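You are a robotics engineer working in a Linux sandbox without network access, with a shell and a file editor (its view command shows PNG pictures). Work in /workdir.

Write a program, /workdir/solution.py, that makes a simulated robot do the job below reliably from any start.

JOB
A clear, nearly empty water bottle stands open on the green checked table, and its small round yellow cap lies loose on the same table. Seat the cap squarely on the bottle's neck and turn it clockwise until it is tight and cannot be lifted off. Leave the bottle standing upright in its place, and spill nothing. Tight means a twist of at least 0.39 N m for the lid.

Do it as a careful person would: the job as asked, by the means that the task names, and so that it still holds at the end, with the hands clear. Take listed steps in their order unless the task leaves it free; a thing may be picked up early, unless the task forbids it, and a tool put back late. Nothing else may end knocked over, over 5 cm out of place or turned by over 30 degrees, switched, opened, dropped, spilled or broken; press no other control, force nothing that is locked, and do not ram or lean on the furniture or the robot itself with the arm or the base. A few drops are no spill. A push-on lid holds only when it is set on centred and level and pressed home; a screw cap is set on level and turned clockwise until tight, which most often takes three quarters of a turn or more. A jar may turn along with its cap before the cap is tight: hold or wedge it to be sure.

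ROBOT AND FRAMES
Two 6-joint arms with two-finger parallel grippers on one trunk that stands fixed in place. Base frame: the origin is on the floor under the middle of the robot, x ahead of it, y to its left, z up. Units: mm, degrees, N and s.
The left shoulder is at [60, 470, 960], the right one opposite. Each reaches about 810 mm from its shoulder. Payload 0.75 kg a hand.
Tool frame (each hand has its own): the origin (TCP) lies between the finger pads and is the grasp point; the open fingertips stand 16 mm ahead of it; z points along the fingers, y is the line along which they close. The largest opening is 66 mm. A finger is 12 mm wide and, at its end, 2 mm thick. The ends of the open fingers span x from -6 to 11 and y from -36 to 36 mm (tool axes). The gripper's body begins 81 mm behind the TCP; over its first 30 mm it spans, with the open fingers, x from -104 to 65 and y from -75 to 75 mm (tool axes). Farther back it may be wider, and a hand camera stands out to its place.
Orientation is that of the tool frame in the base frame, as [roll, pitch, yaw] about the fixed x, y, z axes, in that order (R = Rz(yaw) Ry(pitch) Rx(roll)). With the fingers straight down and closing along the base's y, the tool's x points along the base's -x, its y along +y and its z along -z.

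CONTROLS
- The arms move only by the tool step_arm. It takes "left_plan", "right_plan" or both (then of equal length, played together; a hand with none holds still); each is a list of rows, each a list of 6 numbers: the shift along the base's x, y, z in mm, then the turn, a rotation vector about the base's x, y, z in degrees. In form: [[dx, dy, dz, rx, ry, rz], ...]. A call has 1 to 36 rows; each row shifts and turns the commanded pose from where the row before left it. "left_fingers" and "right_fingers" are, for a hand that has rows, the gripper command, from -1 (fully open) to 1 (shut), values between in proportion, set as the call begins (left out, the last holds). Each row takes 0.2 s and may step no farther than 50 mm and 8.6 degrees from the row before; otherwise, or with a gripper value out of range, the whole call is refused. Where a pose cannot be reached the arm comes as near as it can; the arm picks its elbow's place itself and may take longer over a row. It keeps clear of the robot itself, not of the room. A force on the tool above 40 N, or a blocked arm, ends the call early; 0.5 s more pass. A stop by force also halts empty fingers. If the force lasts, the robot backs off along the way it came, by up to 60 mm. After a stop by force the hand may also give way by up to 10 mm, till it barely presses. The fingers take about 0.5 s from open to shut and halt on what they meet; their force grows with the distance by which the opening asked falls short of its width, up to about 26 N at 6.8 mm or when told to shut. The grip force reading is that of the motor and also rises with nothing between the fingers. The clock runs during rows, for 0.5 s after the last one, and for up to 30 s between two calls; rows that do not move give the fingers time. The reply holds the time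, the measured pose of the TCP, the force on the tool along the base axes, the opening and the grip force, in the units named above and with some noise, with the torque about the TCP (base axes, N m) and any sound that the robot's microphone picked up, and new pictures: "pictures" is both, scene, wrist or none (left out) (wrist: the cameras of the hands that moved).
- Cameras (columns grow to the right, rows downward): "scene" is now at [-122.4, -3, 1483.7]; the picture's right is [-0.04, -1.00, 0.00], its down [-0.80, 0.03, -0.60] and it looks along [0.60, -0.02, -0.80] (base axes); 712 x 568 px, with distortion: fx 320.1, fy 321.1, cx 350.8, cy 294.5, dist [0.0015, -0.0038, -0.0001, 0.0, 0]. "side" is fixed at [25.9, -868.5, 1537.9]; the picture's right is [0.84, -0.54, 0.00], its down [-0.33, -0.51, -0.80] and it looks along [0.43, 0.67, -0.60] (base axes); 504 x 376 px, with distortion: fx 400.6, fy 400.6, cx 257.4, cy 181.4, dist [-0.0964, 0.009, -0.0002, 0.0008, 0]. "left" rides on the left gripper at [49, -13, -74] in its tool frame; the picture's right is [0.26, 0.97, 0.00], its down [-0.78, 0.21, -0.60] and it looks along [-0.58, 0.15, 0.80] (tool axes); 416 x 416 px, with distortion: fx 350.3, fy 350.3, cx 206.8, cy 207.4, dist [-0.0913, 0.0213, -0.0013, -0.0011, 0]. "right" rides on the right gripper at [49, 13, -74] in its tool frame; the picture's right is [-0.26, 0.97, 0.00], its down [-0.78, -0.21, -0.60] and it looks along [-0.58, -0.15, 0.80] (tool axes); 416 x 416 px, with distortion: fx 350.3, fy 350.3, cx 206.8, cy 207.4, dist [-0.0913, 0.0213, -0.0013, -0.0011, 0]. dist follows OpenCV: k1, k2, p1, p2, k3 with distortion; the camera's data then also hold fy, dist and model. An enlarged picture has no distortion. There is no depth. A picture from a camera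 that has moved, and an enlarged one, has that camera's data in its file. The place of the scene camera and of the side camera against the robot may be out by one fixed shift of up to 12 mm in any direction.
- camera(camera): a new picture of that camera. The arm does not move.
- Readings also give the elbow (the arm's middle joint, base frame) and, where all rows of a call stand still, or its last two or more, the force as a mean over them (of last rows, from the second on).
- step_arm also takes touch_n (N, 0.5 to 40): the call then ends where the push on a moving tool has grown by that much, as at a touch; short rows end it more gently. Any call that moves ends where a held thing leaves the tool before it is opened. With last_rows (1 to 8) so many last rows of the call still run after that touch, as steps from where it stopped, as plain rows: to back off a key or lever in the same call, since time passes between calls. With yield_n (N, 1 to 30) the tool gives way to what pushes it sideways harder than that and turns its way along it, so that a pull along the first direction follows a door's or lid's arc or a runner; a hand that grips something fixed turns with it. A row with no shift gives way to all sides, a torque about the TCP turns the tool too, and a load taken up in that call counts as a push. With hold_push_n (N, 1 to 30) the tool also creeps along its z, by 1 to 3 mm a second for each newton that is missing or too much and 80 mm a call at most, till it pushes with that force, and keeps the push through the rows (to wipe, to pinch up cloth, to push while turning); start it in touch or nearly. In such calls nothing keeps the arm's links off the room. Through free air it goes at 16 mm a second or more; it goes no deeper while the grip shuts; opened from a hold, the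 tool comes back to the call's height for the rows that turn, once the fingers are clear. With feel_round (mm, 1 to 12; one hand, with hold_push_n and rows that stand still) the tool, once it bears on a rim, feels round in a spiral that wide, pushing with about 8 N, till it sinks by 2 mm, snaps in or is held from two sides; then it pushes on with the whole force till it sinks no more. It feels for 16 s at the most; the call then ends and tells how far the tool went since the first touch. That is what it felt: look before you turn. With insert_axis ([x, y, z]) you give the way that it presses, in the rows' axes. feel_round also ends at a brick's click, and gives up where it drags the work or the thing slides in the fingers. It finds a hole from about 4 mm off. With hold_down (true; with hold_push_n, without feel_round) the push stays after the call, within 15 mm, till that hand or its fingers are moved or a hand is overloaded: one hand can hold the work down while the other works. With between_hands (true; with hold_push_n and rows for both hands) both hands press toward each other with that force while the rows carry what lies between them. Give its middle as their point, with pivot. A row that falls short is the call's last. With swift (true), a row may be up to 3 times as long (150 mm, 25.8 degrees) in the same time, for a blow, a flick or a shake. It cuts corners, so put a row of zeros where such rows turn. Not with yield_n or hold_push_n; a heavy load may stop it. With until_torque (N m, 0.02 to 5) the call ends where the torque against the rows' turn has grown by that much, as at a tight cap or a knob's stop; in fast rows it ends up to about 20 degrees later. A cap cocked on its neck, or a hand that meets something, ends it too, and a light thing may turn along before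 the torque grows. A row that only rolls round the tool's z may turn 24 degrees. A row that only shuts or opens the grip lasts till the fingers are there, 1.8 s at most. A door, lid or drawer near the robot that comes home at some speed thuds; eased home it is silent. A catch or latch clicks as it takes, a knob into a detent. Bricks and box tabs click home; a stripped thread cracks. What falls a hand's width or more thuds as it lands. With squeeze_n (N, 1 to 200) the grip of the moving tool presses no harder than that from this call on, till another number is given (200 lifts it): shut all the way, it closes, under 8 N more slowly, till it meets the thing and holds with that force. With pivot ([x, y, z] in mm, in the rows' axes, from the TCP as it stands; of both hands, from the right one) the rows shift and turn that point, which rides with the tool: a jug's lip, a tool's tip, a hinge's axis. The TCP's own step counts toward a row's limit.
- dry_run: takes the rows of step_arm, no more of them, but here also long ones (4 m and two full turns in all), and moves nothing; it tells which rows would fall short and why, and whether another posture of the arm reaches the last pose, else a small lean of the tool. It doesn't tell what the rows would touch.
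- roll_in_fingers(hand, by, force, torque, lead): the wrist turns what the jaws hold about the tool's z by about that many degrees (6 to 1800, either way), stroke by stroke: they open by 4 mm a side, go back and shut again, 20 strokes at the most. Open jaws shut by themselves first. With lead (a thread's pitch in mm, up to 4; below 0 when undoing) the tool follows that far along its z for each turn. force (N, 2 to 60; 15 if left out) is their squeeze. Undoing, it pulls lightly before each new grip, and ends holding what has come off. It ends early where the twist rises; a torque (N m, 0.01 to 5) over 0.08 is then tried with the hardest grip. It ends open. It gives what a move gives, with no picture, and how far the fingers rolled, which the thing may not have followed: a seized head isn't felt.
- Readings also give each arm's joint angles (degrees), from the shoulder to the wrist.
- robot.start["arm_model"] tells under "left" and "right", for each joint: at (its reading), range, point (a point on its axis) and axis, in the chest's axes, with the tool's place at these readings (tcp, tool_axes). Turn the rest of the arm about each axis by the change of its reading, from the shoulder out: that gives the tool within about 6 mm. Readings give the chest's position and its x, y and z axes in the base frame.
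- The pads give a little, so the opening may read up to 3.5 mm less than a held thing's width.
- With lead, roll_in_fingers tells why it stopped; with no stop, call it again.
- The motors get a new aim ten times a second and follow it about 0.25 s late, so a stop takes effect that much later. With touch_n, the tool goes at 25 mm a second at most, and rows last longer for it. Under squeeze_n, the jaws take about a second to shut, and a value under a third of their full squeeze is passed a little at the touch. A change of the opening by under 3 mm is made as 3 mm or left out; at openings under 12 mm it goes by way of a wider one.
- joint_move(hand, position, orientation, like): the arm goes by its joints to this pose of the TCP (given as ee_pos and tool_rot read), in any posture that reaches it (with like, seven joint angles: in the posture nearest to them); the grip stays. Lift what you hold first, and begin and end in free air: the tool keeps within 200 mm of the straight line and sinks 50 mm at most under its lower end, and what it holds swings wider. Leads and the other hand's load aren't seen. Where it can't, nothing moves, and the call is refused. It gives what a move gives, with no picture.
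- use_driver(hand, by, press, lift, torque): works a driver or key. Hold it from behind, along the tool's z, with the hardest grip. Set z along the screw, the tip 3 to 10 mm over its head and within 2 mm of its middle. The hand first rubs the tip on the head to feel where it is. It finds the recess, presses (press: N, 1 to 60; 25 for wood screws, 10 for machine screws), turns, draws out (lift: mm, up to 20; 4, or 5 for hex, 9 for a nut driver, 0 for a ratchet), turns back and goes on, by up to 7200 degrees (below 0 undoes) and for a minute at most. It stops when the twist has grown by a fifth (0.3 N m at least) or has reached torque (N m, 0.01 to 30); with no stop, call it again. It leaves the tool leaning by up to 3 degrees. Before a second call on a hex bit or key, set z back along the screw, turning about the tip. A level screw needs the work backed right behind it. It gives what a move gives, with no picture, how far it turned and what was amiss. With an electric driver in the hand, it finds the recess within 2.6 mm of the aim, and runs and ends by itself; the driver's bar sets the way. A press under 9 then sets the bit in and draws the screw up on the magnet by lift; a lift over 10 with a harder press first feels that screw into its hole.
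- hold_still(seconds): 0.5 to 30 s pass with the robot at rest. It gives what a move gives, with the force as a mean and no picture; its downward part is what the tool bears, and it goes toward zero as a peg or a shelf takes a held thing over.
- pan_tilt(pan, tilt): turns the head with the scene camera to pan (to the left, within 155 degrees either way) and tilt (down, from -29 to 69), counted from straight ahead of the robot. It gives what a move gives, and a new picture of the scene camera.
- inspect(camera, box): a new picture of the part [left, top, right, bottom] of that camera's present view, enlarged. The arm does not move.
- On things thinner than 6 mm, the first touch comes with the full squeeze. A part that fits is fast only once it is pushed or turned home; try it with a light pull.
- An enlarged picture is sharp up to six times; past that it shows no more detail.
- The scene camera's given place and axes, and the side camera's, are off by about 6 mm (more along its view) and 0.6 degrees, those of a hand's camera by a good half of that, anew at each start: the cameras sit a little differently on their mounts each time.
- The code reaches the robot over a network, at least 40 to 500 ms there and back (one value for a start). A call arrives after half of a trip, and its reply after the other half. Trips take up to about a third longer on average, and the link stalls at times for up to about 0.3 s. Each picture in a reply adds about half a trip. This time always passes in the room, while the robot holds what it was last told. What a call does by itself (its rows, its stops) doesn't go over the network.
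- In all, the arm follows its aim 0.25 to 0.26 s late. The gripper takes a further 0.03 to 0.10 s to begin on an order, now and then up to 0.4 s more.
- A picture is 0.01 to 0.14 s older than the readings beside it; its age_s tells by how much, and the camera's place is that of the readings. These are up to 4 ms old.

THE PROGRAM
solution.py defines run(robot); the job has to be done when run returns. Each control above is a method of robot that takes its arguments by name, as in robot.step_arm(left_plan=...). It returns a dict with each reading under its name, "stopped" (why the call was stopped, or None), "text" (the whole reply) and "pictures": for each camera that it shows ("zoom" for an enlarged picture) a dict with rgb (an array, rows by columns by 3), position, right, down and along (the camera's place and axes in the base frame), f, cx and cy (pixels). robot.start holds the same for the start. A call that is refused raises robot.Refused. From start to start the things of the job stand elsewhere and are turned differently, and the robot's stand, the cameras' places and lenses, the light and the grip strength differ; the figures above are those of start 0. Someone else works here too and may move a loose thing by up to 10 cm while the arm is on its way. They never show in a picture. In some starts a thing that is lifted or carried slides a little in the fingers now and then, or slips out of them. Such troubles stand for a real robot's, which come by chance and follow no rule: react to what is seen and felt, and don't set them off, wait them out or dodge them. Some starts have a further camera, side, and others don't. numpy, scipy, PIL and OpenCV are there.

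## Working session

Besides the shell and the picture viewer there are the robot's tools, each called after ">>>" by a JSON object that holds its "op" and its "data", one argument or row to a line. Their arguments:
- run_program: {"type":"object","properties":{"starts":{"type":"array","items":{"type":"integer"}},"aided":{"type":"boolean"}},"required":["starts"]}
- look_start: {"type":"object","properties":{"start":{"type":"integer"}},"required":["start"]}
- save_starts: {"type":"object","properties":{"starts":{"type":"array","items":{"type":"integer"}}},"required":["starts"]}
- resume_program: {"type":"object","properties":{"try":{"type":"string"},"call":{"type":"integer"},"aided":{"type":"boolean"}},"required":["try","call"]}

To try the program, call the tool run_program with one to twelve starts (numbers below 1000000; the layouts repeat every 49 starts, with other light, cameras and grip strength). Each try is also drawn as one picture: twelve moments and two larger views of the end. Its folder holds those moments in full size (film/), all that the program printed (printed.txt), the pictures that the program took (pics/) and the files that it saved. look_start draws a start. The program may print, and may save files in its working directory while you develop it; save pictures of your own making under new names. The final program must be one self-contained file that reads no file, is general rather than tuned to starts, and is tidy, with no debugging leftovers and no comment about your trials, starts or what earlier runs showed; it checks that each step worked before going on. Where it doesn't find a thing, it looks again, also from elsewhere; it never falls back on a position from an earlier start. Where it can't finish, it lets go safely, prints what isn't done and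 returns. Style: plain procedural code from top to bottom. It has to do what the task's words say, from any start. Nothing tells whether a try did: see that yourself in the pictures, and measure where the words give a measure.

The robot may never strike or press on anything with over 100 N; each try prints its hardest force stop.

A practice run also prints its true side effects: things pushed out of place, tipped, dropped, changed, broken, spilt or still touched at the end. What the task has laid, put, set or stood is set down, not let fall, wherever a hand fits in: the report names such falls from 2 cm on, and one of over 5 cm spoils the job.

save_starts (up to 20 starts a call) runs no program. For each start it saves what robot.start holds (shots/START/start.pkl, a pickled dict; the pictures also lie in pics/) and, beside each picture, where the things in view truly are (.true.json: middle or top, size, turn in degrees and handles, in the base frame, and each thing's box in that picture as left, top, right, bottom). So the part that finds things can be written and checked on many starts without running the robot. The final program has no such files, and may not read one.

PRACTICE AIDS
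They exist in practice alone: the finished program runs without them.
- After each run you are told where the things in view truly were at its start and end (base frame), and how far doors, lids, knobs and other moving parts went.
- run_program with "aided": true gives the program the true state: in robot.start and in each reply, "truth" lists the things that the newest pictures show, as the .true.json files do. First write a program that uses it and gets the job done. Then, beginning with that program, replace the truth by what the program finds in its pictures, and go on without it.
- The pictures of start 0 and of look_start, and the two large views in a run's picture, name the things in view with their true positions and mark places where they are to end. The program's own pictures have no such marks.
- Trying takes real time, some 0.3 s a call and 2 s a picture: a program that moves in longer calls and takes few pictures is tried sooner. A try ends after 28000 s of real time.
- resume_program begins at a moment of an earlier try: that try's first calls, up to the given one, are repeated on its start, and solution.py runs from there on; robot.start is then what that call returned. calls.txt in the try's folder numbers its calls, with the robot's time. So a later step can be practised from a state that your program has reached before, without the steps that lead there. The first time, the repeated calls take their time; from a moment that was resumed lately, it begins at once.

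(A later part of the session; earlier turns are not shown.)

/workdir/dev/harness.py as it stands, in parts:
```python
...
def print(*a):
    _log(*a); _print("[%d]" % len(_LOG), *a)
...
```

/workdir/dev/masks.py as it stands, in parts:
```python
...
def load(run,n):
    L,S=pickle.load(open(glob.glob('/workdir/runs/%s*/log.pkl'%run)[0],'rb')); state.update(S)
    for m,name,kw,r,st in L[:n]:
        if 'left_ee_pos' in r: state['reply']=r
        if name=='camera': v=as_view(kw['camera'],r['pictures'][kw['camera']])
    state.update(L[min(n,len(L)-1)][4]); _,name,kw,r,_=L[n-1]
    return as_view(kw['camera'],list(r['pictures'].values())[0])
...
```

```bash
cd /workdir && cat v.sh; cat b.sh; cat final.sh; ls; ls -d */ | head; ls tries 2>/dev/null | tail -8; ./v.sh 043_start590352 388 414 | cut -c1-220
```

```text
#!/bin/sh
# v.sh run from to : compact view of the log
cd /workdir; f=$(ls -d runs/$1*)/full.txt
awk -v a=${2:-0} -v b=${3:-9999} '/^ *[0-9]+ /{n=$1} n>=a&&n<=b' $f | grep -v "${4:-^    fit\|^    lean\|^    mount\|camera \[\|inspect \[}" | sed 's/ M \[[^]]*\]//; s/{.right_fingers.*}//; s/{.left_fingers.*}//; s/{.hold_push.*}//; s/  */ /g; s/\.0 t/ t/g; s/, /,/g' | cut -c1-200
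#!/bin/sh
cd /workdir; cat "$@" dev/harness.py > solution.py; python3 -m py_compile solution.py
#!/bin/sh
cd /workdir; cat dev/core.py dev/job.py | grep -v '^ *note(' > solution.py; python3 -m py_compile solution.py
__pycache__
b.sh
dev
final.sh
my
pics
runs
shots
solution.py
start0
t.sh
v.sh
__pycache__/
dev/
my/
pics/
runs/
shots/
start0/
388 451.5 R [471.9,138.7,958.4] q7 40.7 F [14.4,20.3,-11.2] op 31.0/32.6 | bottle [465,133,879] y179 t2 | lid [464,129,983] y48 t2
391 454.3 R [486.8,121.0,959.8] q7 43.1 F [17.8,21.3,-4.2] op 28.5/33.0 | bottle [484,125,857] y178 t1 | lid [483,124,961] y47 t1
392 455.7 R [487.7,119.4,959.6] q7 42.3 F [14.2,16.8,0.5] op 28.5/33.1 | bottle [485,124,857] y178 t1 | lid [484,123,961] y46 t1
393 457.1 R [486.1,121.1,959.6] q7 42.3 F [-2.8,-3.8,1.0] op 28.5/33.1 | bottle [484,125,857] y178 t1 | lid [482,124,961] y47 t1
394 458.4 R [486.7,121.6,959.8] q7 42.6 F [-13.8,-12.4,4.7] op 28.5/32.7 | bottle [485,125,857] y178 t1 | lid [483,125,961] y46 t1
395 459.8 R [487.3,121.0,959.7] q7 42.0 F [-2.8,-1.0,7.7] op 28.5/32.9 | bottle [486,125,857] y178 t1 | lid [483,124,961] y46 t2
Gripping the bottle again: the bottle has slid in the fingers
399 461.6 R [488.5,120.3,959.6] q7 41.1 F [0.4,1.5,9.0] op 28.2/32.9 | bottle [486,124,857] y177 t1 | lid [484,123,961] y46 t2
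400 462.9 R [488.8,119.9,959.5] q7 40.4 F [-8.4,-7.5,11.2] op 28.2/33.2 | bottle [486,124,857] y178 t1 | lid [485,123,960] y46 t2
401 464.3 R [489.6,120.9,959.3] q7 40.1 F [-12.3,-11.9,13.3] op 28.2/32.7 | bottle [487,125,857] y178 t1 | lid [485,124,960] y46 t1
402 465.6 R [489.6,120.9,959.2] q7 39.4 F [-6.9,-5.5,13.9] op 28.2/32.9 | bottle [487,124,857] y178 t1 | lid [485,124,960] y46 t1
403 467.0 R [489.6,120.9,959.2] q7 38.7 F [-10.0,-10.1,17.2] op 28.2/33.2 | bottle [487,124,857] y178 t1 | lid [485,124,960] y46 t1
404 468.4 R [489.8,120.9,959.0] q7 38.0 F [-9.1,-6.9,18.3] op 28.2/32.8 | bottle [487,124,857] y178 t1 | lid [485,123,960] y46 t1
405 469.3 R [489.5,121.2,959.1] q7 38.6 F [4.9,7.2,9.2] op 28.2/33.0 | bottle [487,125,857] y178 t1 | lid [485,124,960] y47 t1
406 471.1 R [489.6,121.2,959.1] q7 38.7 F [4.0,3.5,0.1] op 66.0/0.0 | bottle [507,122,857] y167 t2 | lid [503,122,961] y36 t2
407 472.5 R [493.4,114.5,903.5] q7 36.5 F [-10.3,-11.4,8.7] op 66.0/0.0 | bottle [499,123,858] y167 t6 | lid [488,125,961] y36 t6
408 474.0 R [488.1,119.2,901.0] q7 39.9 F [6.0,5.5,-9.3] op 66.0/0.0 | bottle [493,128,859] y167 t10 | lid [477,134,961] y36 t10
409 475.6 R [489.8,121.0,936.0] q7 39.9 F [7.9,7.2,-9.1] op 66.0/0.0 | bottle [506,123,857] y167 t3 | lid [501,125,961] y36 t3
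Taking the bottle again: the thing before the right hand is not where it was
412 477.7 R [489.6,121.1,937.2] q7 39.9 F [8.8,6.8,-7.9] op 66.0/0.1 | bottle [506,123,857] y167 t3 | lid [502,125,961] y36 t3
413 480.0 R [466.5,35.3,948.6] q7 30.9 F [15.5,14.6,-9.6] op 66.0/0.1 | bottle [510,121,856] y167 t0 | lid [510,121,960] y36 t0
414 482.0 R [471.3,36.9,1090.6] q7 50.7 F [-0.3,-2.3,-9.4] op 66.0/0.0 | bottle [510,121,856] y167 t0 | lid [510,121,960] y36 t0
```

```bash
cd /workdir && ls runs/043_start590352/ && cat dev/harness.py && grep -n "^ *40[3-9]" runs/043_start590352/calls.txt | cut -c1-700
```

```text
calls.txt
film
film.png
full.txt
log.pkl
pics
printed.txt
solution.py


# ======================= development harness (not part of the final program)
import pickle as _pickle, time as _time
np.set_printoptions(precision=1, suppress=True, linewidth=170)
_LOG = []
_OUT = []
_print = print
def _log(*a):
    _OUT.append(" ".join(str(v) for v in a))
def print(*a):
    _log(*a); _print("[%d]" % len(_LOG), *a)
def note(*a):
    _log("   ", *a)
class _Spy:
    def __init__(s, robot):
        s._r = robot; s.start = robot.start; s.Refused = robot.Refused; s.n = 0
    def __getattr__(s, name):
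        f = getattr(s._r, name)
        def g(**kw):
            r = f(**kw); s.n += 1
            _LOG.append((s.n, name, kw, r, {k: _pickle.loads(_pickle.dumps(state.get(k))) for k in ("lean", "mount", "ring", "cap", "lead")}))
            t = ""
            for th in r.get("truth") or []:
                if th["name"] in ("water bottle", "lid"):
                    t += " | %s %s y%s t%s" % (th["name"][-6:], [int(v) for v in th["centre"]], th.get("yaw"), th.get("tilt"))
            if name in ("camera", "inspect", "pan_tilt"):
                _log("%3d %s %s" % (s.n, name, list(kw.values())))
            else:
                h = "left" if "left_plan" in kw or kw.get("hand") == "left" else "right"
                o = {k: v for k, v in kw.items() if not k.endswith("plan") and k not in ("squeeze_n", "pivot")}
                snd = [l for l in r["text"].split("\n") if "sound" in l or "hear" in l]
                _log("%3d %5.1f %s %s q7 %s F %s M %s op %s/%s %s %s %s%s" % (s.n, r["clock"], h[0].upper(), r[h + "_ee_pos"], r[h + "_joint angles"][6], r[h + "_force"], r[h + "_moment"], r[h + "_opening"], r[h + "_grasp_force"], o or "", (r["stopped"] or "")[:110], snd or "", t))
            return r
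        return g
_run = run
def run(robot):
    try:
        _run(_Spy(robot))
    finally:
        open("full.txt", "w").write("\n".join(_OUT))
        _pickle.dump((_LOG, {k: v for k, v in state.items() if k not in ("robot", "cloth")}), open("log.pkl", "wb"))
403:403 467.0 s step_arm
404:404 468.4 s step_arm
405:405 469.3 s step_arm
406:406 471.1 s step_arm
407:407 472.5 s step_arm
408:408 474.0 s step_arm
409:409 475.6 s step_arm
```

```bash
cd /workdir && ./v.sh 043_start590352 380 411 'zzzz' | cut -c1-200; awk '/^ *[0-9]+ /{n=$1} n>=405&&n<=409' runs/043_start590352/full.txt | cut -c1-400
```

```text
380 440.1 R [453.0,154.7,935.3] q7 35.5 F [-5.6,-6.5,1.7] op 39.5/0.0 | bottle [447,146,856] y179 t0 | lid [447,146,960] y48 t0
381 441.9 R [453.1,154.6,935.5] q7 35.5 F [2.2,2.2,0.4] op 31.0/33.2 | bottle [446,146,857] y179 t0 | lid [445,146,960] y48 t0
382 443.6 R [453.4,154.6,935.5] q7 35.2 F [-2.6,-3.0,4.9] op 31.0/33.5 | bottle [446,146,857] y179 t0 | lid [446,146,960] y48 t0
383 445.6 R [453.2,154.0,935.3] q7 37.3 F [13.0,16.4,-12.2] op 31.0/32.4 | bottle [446,145,857] y179 t0 | lid [446,145,960] y48 t0
384 447.6 R [451.8,155.7,945.1] q7 38.3 F [-0.5,-0.5,-9.4] op 31.0/33.3 | bottle [444,148,866] y179 t1 | lid [444,147,970] y48 t1
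385 448.9 R [454.7,154.6,951.2] q7 37.7 F [1.5,4.1,-10.1] op 31.0/33.5 | bottle [448,148,872] y179 t1 | lid [447,145,976] y48 t1
386 camera ['right']
 lean right [0.6 0.6 0.6 0.6 0.6] [-0.4 -0.6 -0.2] 1365
387 inspect ['right',[8,23,370,386]]
 fit capped 23053 0.95 [451.3 144.9 969.5] 1.0
388 451.5 R [471.9,138.7,958.4] q7 40.7 F [14.4,20.3,-11.2] op 31.0/32.6 | bottle [465,133,879] y179 t2 | lid [464,129,983] y48 t2
389 camera ['right']
 lean right [0.6 0. 0.5 0.6 0.5] [ 1.6 -0.6 1. ] 1411
390 inspect ['right',[6,23,369,386]]
 fit capped 23048 0.96 [468.6 128.6 976.5] 1.0
391 454.3 R [486.8,121.0,959.8] q7 43.1 F [17.8,21.3,-4.2] op 28.5/33.0 | bottle [484,125,857] y178 t1 | lid [483,124,961] y47 t1
392 455.7 R [487.7,119.4,959.6] q7 42.3 F [14.2,16.8,0.5] op 28.5/33.1 | bottle [485,124,857] y178 t1 | lid [484,123,961] y46 t1
393 457.1 R [486.1,121.1,959.6] q7 42.3 F [-2.8,-3.8,1.0] op 28.5/33.1 | bottle [484,125,857] y178 t1 | lid [482,124,961] y47 t1
394 458.4 R [486.7,121.6,959.8] q7 42.6 F [-13.8,-12.4,4.7] op 28.5/32.7 | bottle [485,125,857] y178 t1 | lid [483,125,961] y46 t1
395 459.8 R [487.3,121.0,959.7] q7 42.0 F [-2.8,-1.0,7.7] op 28.5/32.9 | bottle [486,125,857] y178 t1 | lid [483,124,961] y46 t2
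396 camera ['right']
 lean right [0.7 0.7 0.7 0.7 0.7] [-1.9 -0.2 -0.2] 1146
397 inspect ['right',[6,24,372,390]]
 fit capped 12216 0.93 [487.6 125. 953.2] 0.62
398 inspect ['right',[97,94,288,285]]
 fit capped 48508 0.92 [487.9 124.9 953. ] 0.5
Gripping the bottle again: the bottle has slid in the fingers
399 461.6 R [488.5,120.3,959.6] q7 41.1 F [0.4,1.5,9.0] op 28.2/32.9 | bottle [486,124,857] y177 t1 | lid [484,123,961] y46 t2
400 462.9 R [488.8,119.9,959.5] q7 40.4 F [-8.4,-7.5,11.2] op 28.2/33.2 | bottle [486,124,857] y178 t1 | lid [485,123,960] y46 t2
401 464.3 R [489.6,120.9,959.3] q7 40.1 F [-12.3,-11.9,13.3] op 28.2/32.7 | bottle [487,125,857] y178 t1 | lid [485,124,960] y46 t1
402 465.6 R [489.6,120.9,959.2] q7 39.4 F [-6.9,-5.5,13.9] op 28.2/32.9 | bottle [487,124,857] y178 t1 | lid [485,124,960] y46 t1
403 467.0 R [489.6,120.9,959.2] q7 38.7 F [-10.0,-10.1,17.2] op 28.2/33.2 | bottle [487,124,857] y178 t1 | lid [485,124,960] y46 t1
404 468.4 R [489.8,120.9,959.0] q7 38.0 F [-9.1,-6.9,18.3] op 28.2/32.8 | bottle [487,124,857] y178 t1 | lid [485,123,960] y46 t1
405 469.3 R [489.5,121.2,959.1] q7 38.6 F [4.9,7.2,9.2] op 28.2/33.0 | bottle [487,125,857] y178 t1 | lid [485,124,960] y47 t1
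406 471.1 R [489.6,121.2,959.1] q7 38.7 F [4.0,3.5,0.1] op 66.0/0.0 | bottle [507,122,857] y167 t2 | lid [503,122,961] y36 t2
407 472.5 R [493.4,114.5,903.5] q7 36.5 F [-10.3,-11.4,8.7] op 66.0/0.0 | bottle [499,123,858] y167 t6 | lid [488,125,961] y36 t6
408 474.0 R [488.1,119.2,901.0] q7 39.9 F [6.0,5.5,-9.3] op 66.0/0.0 | bottle [493,128,859] y167 t10 | lid [477,134,961] y36 t10
409 475.6 R [489.8,121.0,936.0] q7 39.9 F [7.9,7.2,-9.1] op 66.0/0.0 | bottle [506,123,857] y167 t3 | lid [501,125,961] y36 t3
410 camera ['right']
 mount right [ 5.9 2. -2.3] [-0.1 -0.3 0.1 0.2]
 lean right [0.8 0.8 0.8 0.8 0.8] [-1. -0.3 -0. ] 2745
411 inspect ['right',[32,40,335,343]]
 fit capped 22966 0.94 [506.7 126.6 953.5] 0.91
Taking the bottle again: the thing before the right hand is not where it was
405 469.3 R [489.5, 121.2, 959.1] q7 38.6 F [4.9, 7.2, 9.2] M [0.67, 0.09, 0.17] op 28.2/33.0    | bottle [487, 125, 857] y178.0 t1 | lid [485, 124, 960] y47.0 t1
406 471.1 R [489.6, 121.2, 959.1] q7 38.7 F [4.0, 3.5, 0.1] M [-0.16, -0.05, 0.0] op 66.0/0.0 {'right_fingers': -1.0}   | bottle [507, 122, 857] y167.0 t2 | lid [503, 122, 961] y36.0 t2
407 472.5 R [493.4, 114.5, 903.5] q7 36.5 F [-10.3, -11.4, 8.7] M [-0.11, 0.02, -0.19] op 66.0/0.0    | bottle [499, 123, 858] y167.0 t6 | lid [488, 125, 961] y36.0 t6
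408 474.0 R [488.1, 119.2, 901.0] q7 39.9 F [6.0, 5.5, -9.3] M [0.38, -0.04, 0.22] op 66.0/0.0    | bottle [493, 128, 859] y167.0 t10 | lid [477, 134, 961] y36.0 t10
409 475.6 R [489.8, 121.0, 936.0] q7 39.9 F [7.9, 7.2, -9.1] M [-0.02, -0.05, 0.08] op 66.0/0.0    | bottle [506, 123, 857] y167.0 t3 | lid [501, 125, 961] y36.0 t3
```

```bash
cd /workdir && cat > dev/cmd.py <<'E'
import pickle, sys, glob, numpy as np
np.set_printoptions(precision=1, suppress=True, linewidth=170)
d = glob.glob("runs/%s*" % sys.argv[1])[0]
a, b = int(sys.argv[2]), int(sys.argv[3])
hand = sys.argv[4] if len(sys.argv) > 4 else "right"
log, st = pickle.load(open(d + "/log.pkl", "rb"))
cmd = None
for n, name, kw, r, s in log:
    if hand + "_plan" not in kw: continue
    rows = np.array(kw[hand + "_plan"])
    pos = np.array(r[hand + "_ee_pos"])
    if cmd is None:
        cmd = pos.copy()
    else:
        cmd = cmd + rows[:, :3].sum(axis=0)
    if a <= n <= b:
        print(n, r["clock"], "rows", len(rows), "sum", rows[:, :3].sum(axis=0), "pos", pos, "cmd-pos", cmd - pos, "F", np.array(r[hand + "_force"]), kw.get(hand + "_fingers", ""), r["stopped"] or "")
E
python3 dev/cmd.py 043_start590352 368 414 | cut -c1-200; python3 - <<'E'
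import pickle
log, st = pickle.load(open("/workdir/runs/043_start590352/log.pkl", "rb"))
for n, name, kw, r, s in log:
    if n in (404,406,407,408): print(n, r["text"][:900].replace("\n"," | "), "\n")
E
```

```text
368 428.9 rows 2 sum [ 0.   0.  11.6] pos [449.  148.1 947.7] cmd-pos [ -3.7  -1.5 -14.4] F [-0.7 -0.2  0.3]  
369 430.6 rows 5 sum [0. 0. 0.] pos [450.1 147.7 945.2] cmd-pos [ -4.8  -1.1 -11.9] F [-1.5 -0.9  0.5] -1.0 
370 431.8 rows 3 sum [ -0.9  -1.6 -17.6] pos [449.6 147.3 938.8] cmd-pos [ -5.2  -2.2 -23.1] F [2.3 3.  3.3]  
371 433.0 rows 3 sum [1.9 0.9 3.2] pos [449.7 147.1 936. ] cmd-pos [ -3.4  -1.1 -17.1] F [-8.  -9.6  6.3]  
375 434.9 rows 3 sum [ 1.4  8.5 -1.8] pos [451.7 153.7 934. ] cmd-pos [ -4.    0.8 -16.8] F [-11.1 -18.3   5.9]  
376 436.0 rows 3 sum [ 4.2 -1.3  2.6] pos [453.5 154.  936.6] cmd-pos [ -1.5  -0.8 -16.9] F [-10.  -14.5   6.2]  
379 438.3 rows 6 sum [-2.2  0.3  7.2] pos [453.8 154.3 935.9] cmd-pos [-4.  -0.8 -9. ] F [ 7.3  8.4 -2.3]  
380 440.1 rows 5 sum [0. 0. 0.] pos [453.  154.7 935.3] cmd-pos [-3.2 -1.2 -8.4] F [-5.6 -6.5  1.7] -0.21212121212121215 
381 441.9 rows 5 sum [0. 0. 0.] pos [453.1 154.6 935.5] cmd-pos [-3.3 -1.1 -8.6] F [2.2 2.2 0.4] 1.0 
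382 443.6 rows 6 sum [ -0.7  -0.9 -10.1] pos [453.4 154.6 935.5] cmd-pos [ -4.3  -2.  -18.7] F [-2.6 -3.   4.9]  
383 445.6 rows 7 sum [-0.9  0.2 33.4] pos [453.2 154.  935.3] cmd-pos [-5.  -1.2 14.9] F [ 13.   16.4 -12.2]  
384 447.6 rows 7 sum [-0.8  2.1 20.8] pos [451.8 155.7 945.1] cmd-pos [-4.4 -0.8 25.9] F [-0.5 -0.5 -9.4]  
385 448.9 rows 4 sum [ 4.5 -3.7  5.2] pos [454.7 154.6 951.2] cmd-pos [-2.8 -3.4 25. ] F [  1.5   4.1 -10.1]  
388 451.5 rows 8 sum [ 15.7 -16.9   1. ] pos [471.9 138.7 958.4] cmd-pos [-4.3 -4.4 18.8] F [ 14.4  20.3 -11.2]  
391 454.3 rows 9 sum [ 15.9 -17.9  -4.7] pos [486.8 121.  959.8] cmd-pos [-3.3 -4.7 12.6] F [17.8 21.3 -4.2]  
392 455.7 rows 4 sum [  1.9  -0.3 -20.2] pos [487.7 119.4 959.6] cmd-pos [-2.3 -3.4 -7.4] F [14.2 16.8  0.5]  
393 457.1 rows 4 sum [-2.7  4.  -5.6] pos [486.1 121.1 959.6] cmd-pos [ -3.4  -1.1 -12.9] F [-2.8 -3.8  1. ]  
394 458.4 rows 4 sum [ 4.4 -2.3 -7.1] pos [486.7 121.6 959.8] cmd-pos [  0.5  -3.9 -20.2] F [-13.8 -12.4   4.7]  
395 459.8 rows 4 sum [ 1.1 -0.8 -6.3] pos [487.3 121.  959.7] cmd-pos [  1.   -4.2 -26.4] F [-2.8 -1.   7.7]  
399 461.6 rows 3 sum [ 0.6 -0.2 -4. ] pos [488.5 120.3 959.6] cmd-pos [  0.3  -3.6 -30.3] F [0.4 1.5 9. ]  
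400 462.9 rows 4 sum [ 0.  0. -6.] pos [488.8 119.9 959.5] cmd-pos [  0.   -3.2 -36.2] F [-8.4 -7.5 11.2]  
401 464.3 rows 4 sum [ 0.  0. -6.] pos [489.6 120.9 959.3] cmd-pos [ -0.8  -4.2 -42. ] F [-12.3 -11.9  13.3]  
402 465.6 rows 4 sum [ 0.  0. -6.] pos [489.6 120.9 959.2] cmd-pos [ -0.8  -4.2 -47.9] F [-6.9 -5.5 13.9]  
403 467.0 rows 4 sum [ 0.  0. -6.] pos [489.6 120.9 959.2] cmd-pos [ -0.8  -4.2 -53.9] F [-10.  -10.1  17.2]  
404 468.4 rows 4 sum [ 0.  0. -6.] pos [489.8 120.9 959. ] cmd-pos [ -1.   -4.2 -59.7] F [-9.1 -6.9 18.3]  
405 469.3 rows 2 sum [ 0.  0. 14.] pos [489.5 121.2 959.1] cmd-pos [ -0.7  -4.5 -45.8] F [4.9 7.2 9.2]  
406 471.1 rows 5 sum [0. 0. 0.] pos [489.6 121.2 959.1] cmd-pos [ -0.8  -4.5 -45.8] F [4.  3.5 0.1] -1.0 
407 472.5 rows 4 sum [  0.2  -2.6 -31.7] pos [493.4 114.5 903.5] cmd-pos [ -4.4  -0.4 -21.9] F [-10.3 -11.4   8.7]  
408 474.0 rows 5 sum [-4.   6.2 33.7] pos [488.1 119.2 901. ] cmd-pos [-3.   1.  14.3] F [ 6.   5.5 -9.3]  
409 475.6 rows 5 sum [ 1.7  1.2 36.1] pos [489.8 121.  936. ] cmd-pos [-3.1  0.5 15.4] F [ 7.9  7.2 -9.1]  
412 477.7 rows 5 sum [0. 0. 0.] pos [489.6 121.1 937.2] cmd-pos [-2.9  0.4 14.2] F [ 8.8  6.8 -7.9] -1.0 
413 480.0 rows 9 sum [-21.6 -89.2   0. ] pos [466.5  35.3 948.6] cmd-pos [-1.3 -3.   2.9] F [15.5 14.6 -9.6]  
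414 482.0 rows 7 sum [ -2.6  -0.3 148.3] pos [ 471.3   36.9 1090.6] cmd-pos [-8.7 -4.9  9.2] F [-0.3 -2.3 -9.4]  
404 clock: 468.4 | left_ee_pos: [327.2, 419.9, 1108.6] | left_tool_rot: [-178.8, 2.1, 171.2] | left_force: [1.6, -0.2, -0.1] | left_moment: [0.01, 0.01, 0.03] | left_opening: 66.0 | left_grasp_force: 0.0 | left_joint angles: [9.8, -17.3, 0.0, 98.9, 1.1, 96.3, 1.1] | left_elbow: [28.0, 475.0, 1264.0] | right_ee_pos: [489.8, 120.9, 959.0] | right_tool_rot: [-2.8, -85.1, -103.1] | right_force: [-9.1, -6.9, 18.3] | right_moment: [-0.34, 0.39, -0.19] | right_opening: 28.2 | right_grasp_force: 32.8 | right_joint angles: [46.8, 55.8, 0.0, 61.6, 136.5, 41.6, 38.0] | right_elbow: [252.9, -265.0, 1079.9] | right joints allow a turn about the tool's z of: [130.0, -210.0] | chest position: [-0.1, 0.0, 960.0] | chest axes: [[1.0, 0.0, 0.0002], [0.0, 1.0, 0.0], [-0.0002, 0.0, 1.0]] | head pan, tilt: [0.0, 48.0] 

406 clock: 471.1 | left_ee_pos: [327.2, 419.9, 1108.6] | left_tool_rot: [-178.8, 2.1, 171.2] | left_force: [1.1, 0.4, 0.6] | left_mean force: [1.45, -0.51, 0.52] | left_moment: [0.06, 0.02, 0.03] | left_opening: 66.0 | left_grasp_force: 0.1 | left_joint angles: [9.8, -17.3, 0.0, 98.9, 1.1, 96.3, 1.1] | left_elbow: [28.0, 475.0, 1264.0] | right_ee_pos: [489.6, 121.2, 959.1] | right_tool_rot: [-4.4, -85.6, -101.4] | right_force: [4.0, 3.5, 0.1] | right_mean force: [3.96, 4.1, 0.13] | right_moment: [-0.16, -0.05, 0.0] | right_opening: 66.0 | right_grasp_force: 0.0 | right_joint angles: [46.8, 55.6, 0.0, 61.5, 135.9, 41.2, 38.7] | right_elbow: [252.9, -265.0, 1079.9] | right hand out of reach, approached as far as the arm can: row 1 (row 1: the arm can't take that pose from this posture; short by 0.0 mm and 4.0 degrees) | right joints allow a turn about the tool's z of: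 [130.0, -210.0] | chest position: [0.1, 0.0, 960.0] | chest axes: [[1 

407 clock: 472.5 | left_ee_pos: [327.2, 419.9, 1108.6] | left_tool_rot: [-178.8, 2.1, 171.2] | left_force: [0.8, -0.4, 0.9] | left_mean force: [1.38, -0.21, 0.14] | left_moment: [-0.02, -0.03, 0.02] | left_opening: 66.0 | left_grasp_force: 0.2 | left_joint angles: [9.8, -17.3, 0.0, 98.9, 1.1, 96.3, 1.1] | left_elbow: [28.0, 476.0, 1264.0] | right_ee_pos: [493.4, 114.5, 903.5] | right_tool_rot: [-24.7, -88.0, -81.4] | right_force: [-10.3, -11.4, 8.7] | right_mean force: [-11.69, -11.9, 8.46] | right_moment: [-0.11, 0.02, -0.19] | right_opening: 66.0 | right_grasp_force: 0.0 | right_joint angles: [46.1, 60.5, 0.0, 61.4, 136.6, 42.8, 36.5] | right_elbow: [261.1, -261.0, 1055.9] | right joints allow a turn about the tool's z of: [130.0, -210.0] | chest position: [0.1, 0.0, 960.0] | chest axes: [[1.0, 0.0, 0.0], [0.0, 1.0, 0.0], [0.0, 0.0, 1.0]] | head pan, tilt: [0.0, 48.0] 

408 clock: 474.0 | left_ee_pos: [327.2, 419.9, 1108.7] | left_tool_rot: [-178.8, 2.1, 171.2] | left_force: [0.8, -0.4, 0.7] | left_mean force: [1.33, -0.22, 0.24] | left_moment: [0.03, -0.01, 0.05] | left_opening: 66.0 | left_grasp_force: 0.0 | left_joint angles: [9.8, -17.3, 0.0, 98.9, 1.1, 96.3, 1.1] | left_elbow: [28.0, 476.0, 1264.0] | right_ee_pos: [488.1, 119.2, 901.0] | right_tool_rot: [-112.2, -88.0, 6.7] | right_force: [6.0, 5.5, -9.3] | right_mean force: [9.19, 8.77, -10.71] | right_moment: [0.38, -0.04, 0.22] | right_opening: 66.0 | right_grasp_force: 0.0 | right_joint angles: [46.6, 59.9, 0.0, 61.4, 133.8, 40.4, 39.9] | right_elbow: [259.0, -260.0, 1058.9] | right joints allow a turn about the tool's z of: [130.0, -210.0] | chest position: [0.1, 0.0, 960.0] | chest axes: [[1.0, 0.0, 0.0], [0.0, 1.0, 0.0], [0.0, 0.0, 1.0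]] | head pan, tilt: [0.0, 48.0] 
```

```bash
cd /workdir && cat > dev/windup.py <<'E'
import pickle, sys, glob, numpy as np
np.set_printoptions(precision=1, suppress=True, linewidth=170)
out = []
for d in sorted(sum([glob.glob("runs/%s*" % p) for p in sys.argv[1:]], [])):
    try: log, st = pickle.load(open(d + "/log.pkl", "rb"))
    except Exception: continue
    for hand in ("right", "left"):
        seq, cmd = [], None
        for n, name, kw, r, s in log:
            if hand + "_plan" not in kw: continue
            rows = np.array(kw[hand + "_plan"]); pos = np.array(r[hand + "_ee_pos"])
            cmd = pos.copy() if cmd is None else cmd + rows[:, :3].sum(axis=0)
            seq.append((n, rows, pos, cmd - pos, np.array(r[hand + "_force"]), kw.get(hand + "_fingers"), r))
        for i in range(2, len(seq) - 2):
            n, rows, pos, off, F, fing, r = seq[i]
            p = seq[i - 1]
            if fing == -1.0 and len(p[1]) == 2 and not p[1][:, [0, 1, 3, 4, 5]].any():
                nx = seq[i + 1]
                out.append((hand, d[5:], n, p[1][:, 2].sum(), p[3][2], seq[i-2][4][2], p[4][2], F[2], pos[2] - p[2][2], nx[1][:, 2].sum(), nx[2][2] - pos[2], nx[3][2], "short" if "out of reach" in r["text"] else ""))
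for hand in ("right", "left"):
    o = [x for x in out if x[0] == hand]
    print(hand, len(o))
    if not o: continue
    a = np.array([x[3:12] for x in o])
    print("cols: backoff off Fpush Fback Fopen drop_open next_cmd next_moved next_off")
    for q in (0, 5, 25, 50, 75, 95, 100): print(q, np.percentile(a, q, axis=0))
    for x in sorted(o, key=lambda x: x[4])[:14]: print(x[1], x[2], np.array(x[3:12]), x[12])
E
python3 dev/windup.py 037 038 039 040 041 043 | cut -c1-170
```

```text
right 118
cols: backoff off Fpush Fback Fopen drop_open next_cmd next_moved next_off
0 [  9.  -47.5   6.9  -3.6  -3.8 -44.8 -38.5 -55.6 -26.7]
5 [ 10.  -35.    9.4  -1.5  -2.5 -10.6 -30.9 -35.3 -22.6]
25 [ 12.4 -23.7  11.    0.3  -0.6  -4.2 -17.6 -15.7 -18. ]
50 [ 14.  -14.2  14.1   1.4   0.3  -2.6  -5.8  -4.2  -0.9]
75 [14.   0.1 18.4  3.7  1.8 -0.1  0.   0.   2.9]
95 [14.   6.3 21.5  6.7  4.2  0.2 51.2 17.9 13.9]
100 [14.   9.9 26.6 15.8  5.1  0.4 65.7 28.5 17.6]
041_start1363 584 [ 14.  -47.5  19.3   6.9   3.5 -25.9 -11.2 -11.6 -21.2] 
043_start590352 406 [ 14.  -45.8  18.3   9.2   0.1   0.  -31.7 -55.6 -21.9] short
043_start590352 194 [ 14.  -43.1  26.6  15.8   4.7 -44.8  23.4  13.6  11.6] 
043_start17 233 [ 14.  -38.5  18.6   3.7  -1.4   0.   48.9   0.7   9.7] short
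041_start1363 377 [ 14.  -36.6  17.7   2.9  -0.3   0.   41.7  -1.7   6.9] short
043_start590352 345 [ 14.  -35.3  18.9   2.9  -0.7   0.1  47.6   1.8  10.4] short
041_start17 325 [ 14.  -34.9  21.5   6.7   1.5   0.2 -30.8 -41.  -24.9] short
041_start1383 320 [ 14.  -34.3  19.5   3.1   4.7 -13.4  46.   11.5  13.6] 
043_start999 304 [ 14.  -34.2  18.7   3.1   2.5 -16.4  52.4  17.   17.6] 
043_start401723 354 [ 14.  -34.1  17.1   2.9   4.2 -12.2  65.7  26.9  16.9] 
041_start17 302 [ 14.  -33.6  19.    7.    0.8   0.1 -24.7 -37.5 -20.9] short
041_start123 272 [ 14.  -32.8  20.3   2.3   2.  -14.2  58.3  28.5  11.2] 
041_start1063 274 [ 14.  -32.7  18.5   5.1  -0.5   0.1  36.  -11.9  15.1] short
043_start1363 323 [ 14.  -32.6  18.2   2.7  -1.7  -0.1  50.6   6.1  11.9] short
left 0
```

```bash
cd /workdir && cat > dev/windup.py <<'E'
import pickle, sys, glob, numpy as np
np.set_printoptions(precision=1, suppress=True, linewidth=170)
out = []
for d in sorted(sum([glob.glob("runs/%s*" % p) for p in sys.argv[1:]], [])):
    try: log, st = pickle.load(open(d + "/log.pkl", "rb"))
    except Exception: continue
    for hand in ("right",):
        seq, cmd, anchor = [], None, 0.0
        for n, name, kw, r, s in log:
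            if hand + "_plan" not in kw: continue
            rows = np.array(kw[hand + "_plan"]); pos = np.array(r[hand + "_ee_pos"])
            cmd = pos.copy() if cmd is None else cmd + rows[:, :3].sum(axis=0)
            f = kw.get(hand + "_fingers")
            if f is not None and -0.5 < f < 0: anchor = (cmd - pos)[2]
            seq.append((n, rows, pos, (cmd - pos)[2] - anchor, np.array(r[hand + "_force"]), f, r))
        for i in range(2, len(seq) - 2):
            n, rows, pos, off, F, fing, r = seq[i]
            p = seq[i - 1]
            if fing == -1.0 and len(p[1]) == 2 and not p[1][:, [0, 1, 3, 4, 5]].any():
                nx = seq[i + 1]
                out.append((hand, d[5:], n, p[1][:, 2].sum(), p[3], seq[i-2][4][2], p[4][2], F[2], pos[2] - p[2][2], p[2][2], p[6]["right_opening"], "short" if "out of reach" in r["text"] else ""))
a = np.array([x[3:11] for x in out])
print("cols: backoff off Fpush Fback Fopen drop_open z opening")
for q in (0, 5, 25, 50, 75, 95, 100): print(q, np.percentile(a, q, axis=0))
for x in sorted(out, key=lambda x: x[4])[:40:2]: print(x[1], x[2], np.array(x[3:11]), x[11])
print("short:", sum(x[11] == "short" for x in out))
for lo, hi in ((-60,-30),(-30,-20),(-20,-15),(-15,-10),(-10,-5),(-5,0),(0,10)):
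    s = a[(a[:,1] >= lo) & (a[:,1] < hi)]
    if len(s): print(lo, hi, len(s), "Fback", s[:,3].mean().round(1), s[:,3].std().round(1), "drop", s[:,5].mean().round(1), s[:,5].min().round(1))
E
python3 dev/windup.py 037 038 039 040 041 043 | cut -c1-170; ./v.sh 043_start590352 180 200 | cut -c1-170
```

```text
cols: backoff off Fpush Fback Fopen drop_open z opening
0 [  9.  -59.4   6.9  -3.6  -3.8 -44.8 888.8  18.5]
5 [ 10.  -50.1   9.4  -1.5  -2.5 -10.6 900.8  20.7]
25 [ 12.4 -22.9  11.    0.3  -0.6  -4.2 932.5  24.6]
50 [ 14.  -13.8  14.1   1.4   0.3  -2.6 940.2  26.6]
75 [ 14.   -6.5  18.4   3.7   1.8  -0.1 950.5  29.1]
95 [ 14.   -0.5  21.5   6.7   4.2   0.2 961.7  54.3]
100 [ 14.    5.8  26.6  15.8   5.1   0.4 973.2  56.8]
041_start1383 320 [ 14.  -59.4  19.5   3.1   4.7 -13.4 915.5  44.4] 
041_start1063 274 [ 14.  -58.2  18.5   5.1  -0.5   0.1 911.7  44. ] short
043_start17 233 [ 14.  -52.5  18.6   3.7  -1.4   0.  900.   54.7] short
043_start401723 354 [ 14.  -50.1  17.1   2.9   4.2 -12.2 902.3  54.2] 
043_start590352 345 [ 14.  -48.6  18.9   2.9  -0.7   0.1 906.9  50.5] short
041_start999 268 [ 14.  -48.4  18.2   3.7  -1.5   0.  898.   53.7] short
041_start46 181 [ 14.  -46.2  18.4   0.1   1.3  -8.2 894.9  56.4] 
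041_start696367 294 [ 14.  -44.2  18.6   1.    2.8  -8.9 890.2  54.7] 
041_start1363 584 [ 14.  -38.1  19.3   6.9   3.5 -25.9 966.3  24.6] 
041_start1383 55 [ 14.  -32.7  13.3   3.5   3.8  -5.4 956.4  20.8] 
043_start1363 144 [ 14.  -30.   16.8   0.8  -1.3  -3.8 935.4  30.4] 
043_start590352 87 [ 12.4 -28.   14.2  -1.3  -2.7  -1.9 943.1  25.5] 
041_start17 279 [ 14.  -26.7  20.2   5.7   0.4   0.2 947.1  24.7] short
041_start999 395 [ 14.  -23.6  16.4   6.6   0.4   0.1 941.9  24.9] 
041_start123 365 [ 14.  -23.3  15.9   4.5   3.7  -8.2 955.9  24.1] 
041_start123 81 [ 10.  -22.9  15.   -1.5  -3.4  -2.8 949.5  27.3] 
041_start999 327 [ 14.  -22.6  15.3   5.9   0.    0.3 942.8  24.4] 
041_start123 398 [ 14.  -22.1  14.5   4.5   4.   -4.8 973.2  25.2] 
043_start17 73 [ 14.  -21.1  21.    5.7   0.4   0.1 955.3  21.8] 
043_start401723 476 [ 12.9 -20.3  13.9   1.5   1.1  -2.8 940.6  28.6] 
short: 13
-60 -30 21 Fback 3.9 3.5 drop -8.1 -44.8
-30 -20 18 Fback 3.6 2.9 drop -1.5 -8.2
-20 -15 18 Fback 3.0 2.6 drop -2.7 -5.9
-15 -10 17 Fback 1.6 2.3 drop -2.9 -7.2
-10 -5 22 Fback 0.6 1.5 drop -2.4 -6.1
-5 0 17 Fback 0.3 1.3 drop -2.8 -5.4
0 10 5 Fback 0.4 1.2 drop -2.2 -2.7
180 186.8 R [428.0,78.4,936.8] q7 27.1 F [6.8,6.4,0.3] op 40.0/0.1 | bottle [419,72,856] y-178 t0 | lid [375,306,1055] y-51 t1
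181 188.6 R [427.7,78.5,936.9] q7 27.1 F [5.3,6.3,0.2] op 30.0/32.5 | bottle [420,72,857] y-178 t0 | lid [375,306,1055] y-51 t1
182 190.3 R [427.0,78.0,936.8] q7 26.7 F [6.5,6.0,4.1] op 30.0/32.7 | bottle [420,71,857] y-178 t0 | lid [375,306,1055] y-51 t1
183 192.3 R [425.5,77.5,936.7] q7 29.9 F [10.2,12.3,-12.2] op 29.8/33.0 | bottle [418,70,857] y-178 t1 | lid [375,306,1055] y-51 t1
184 194.3 R [426.8,77.7,952.8] q7 29.3 F [9.7,8.1,-10.9] op 29.8/33.0 | bottle [420,72,872] y-178 t1 | lid [375,306,1055] y-51 t1
187 196.9 R [430.4,99.4,967.9] q7 30.7 F [-12.4,-17.3,3.9] op 22.5/33.1 | bottle [428,101,857] y-178 t1 | lid [375,306,1055] y-51 t1
188 198.7 R [429.4,100.8,967.8] q7 30.1 F [-7.3,-11.5,10.7] op 22.5/32.7 | bottle [427,102,857] y-178 t2 | lid [374,306,1056] y-51 t1
189 200.4 R [430.6,101.2,967.8] q7 30.8 F [-9.4,-10.7,15.4] op 22.5/33.0 | bottle [428,102,857] y-178 t2 | lid [374,306,1056] y-51 t1
190 202.2 R [430.5,101.4,967.8] q7 30.7 F [-3.5,-6.5,18.1] op 22.5/33.5 | bottle [428,102,857] y-178 t2 | lid [374,306,1056] y-51 t1
191 204.0 R [430.4,101.5,967.7] q7 30.7 F [-0.3,-2.8,22.1] op 22.5/33.1 | bottle [428,102,857] y-178 t2 | lid [374,306,1056] y-51 t1
Gripping the bottle again: the bottle has slid in the fingers
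192 205.2 R [431.1,101.6,967.3] q7 29.7 F [-4.8,-9.4,26.6] op 22.5/32.9 | bottle [428,102,857] y-178 t1 | lid [374,306,1056] y-51 t1
193 206.1 R [431.2,101.4,967.3] q7 30.1 F [6.0,5.3,15.8] op 22.5/33.2 | bottle [428,102,857] y-178 t1 | lid [374,306,1056] y-51 t1
194 207.9 R [425.0,99.7,922.5] q7 31.0 F [1.1,1.1,4.7] op 66.0/0.1 | bottle [430,100,856] y-178 t0 | lid [374,306,1056] y-51 t1
195 209.3 R [426.4,101.4,936.1] q7 28.3 F [-10.2,-12.7,5.4] op 66.0/0.1 | bottle [430,100,856] y-178 t0 | lid [374,306,1056] y-51 t1
196 210.4 R [425.4,101.0,936.1] q7 28.3 F [8.0,10.6,-1.6] op 66.0/0.0 | bottle [430,100,856] y-178 t0 | lid [374,306,1056] y-51 t1
 in hand [18. 9.6 -0. ]
200 212.4 R [436.6,106.6,936.0] q7 31.3 F [-14.3,-16.6,5.8] op 66.0/0.0 | bottle [430,100,856] y-178 t0 | lid [374,306,1056] y-51 t1
```

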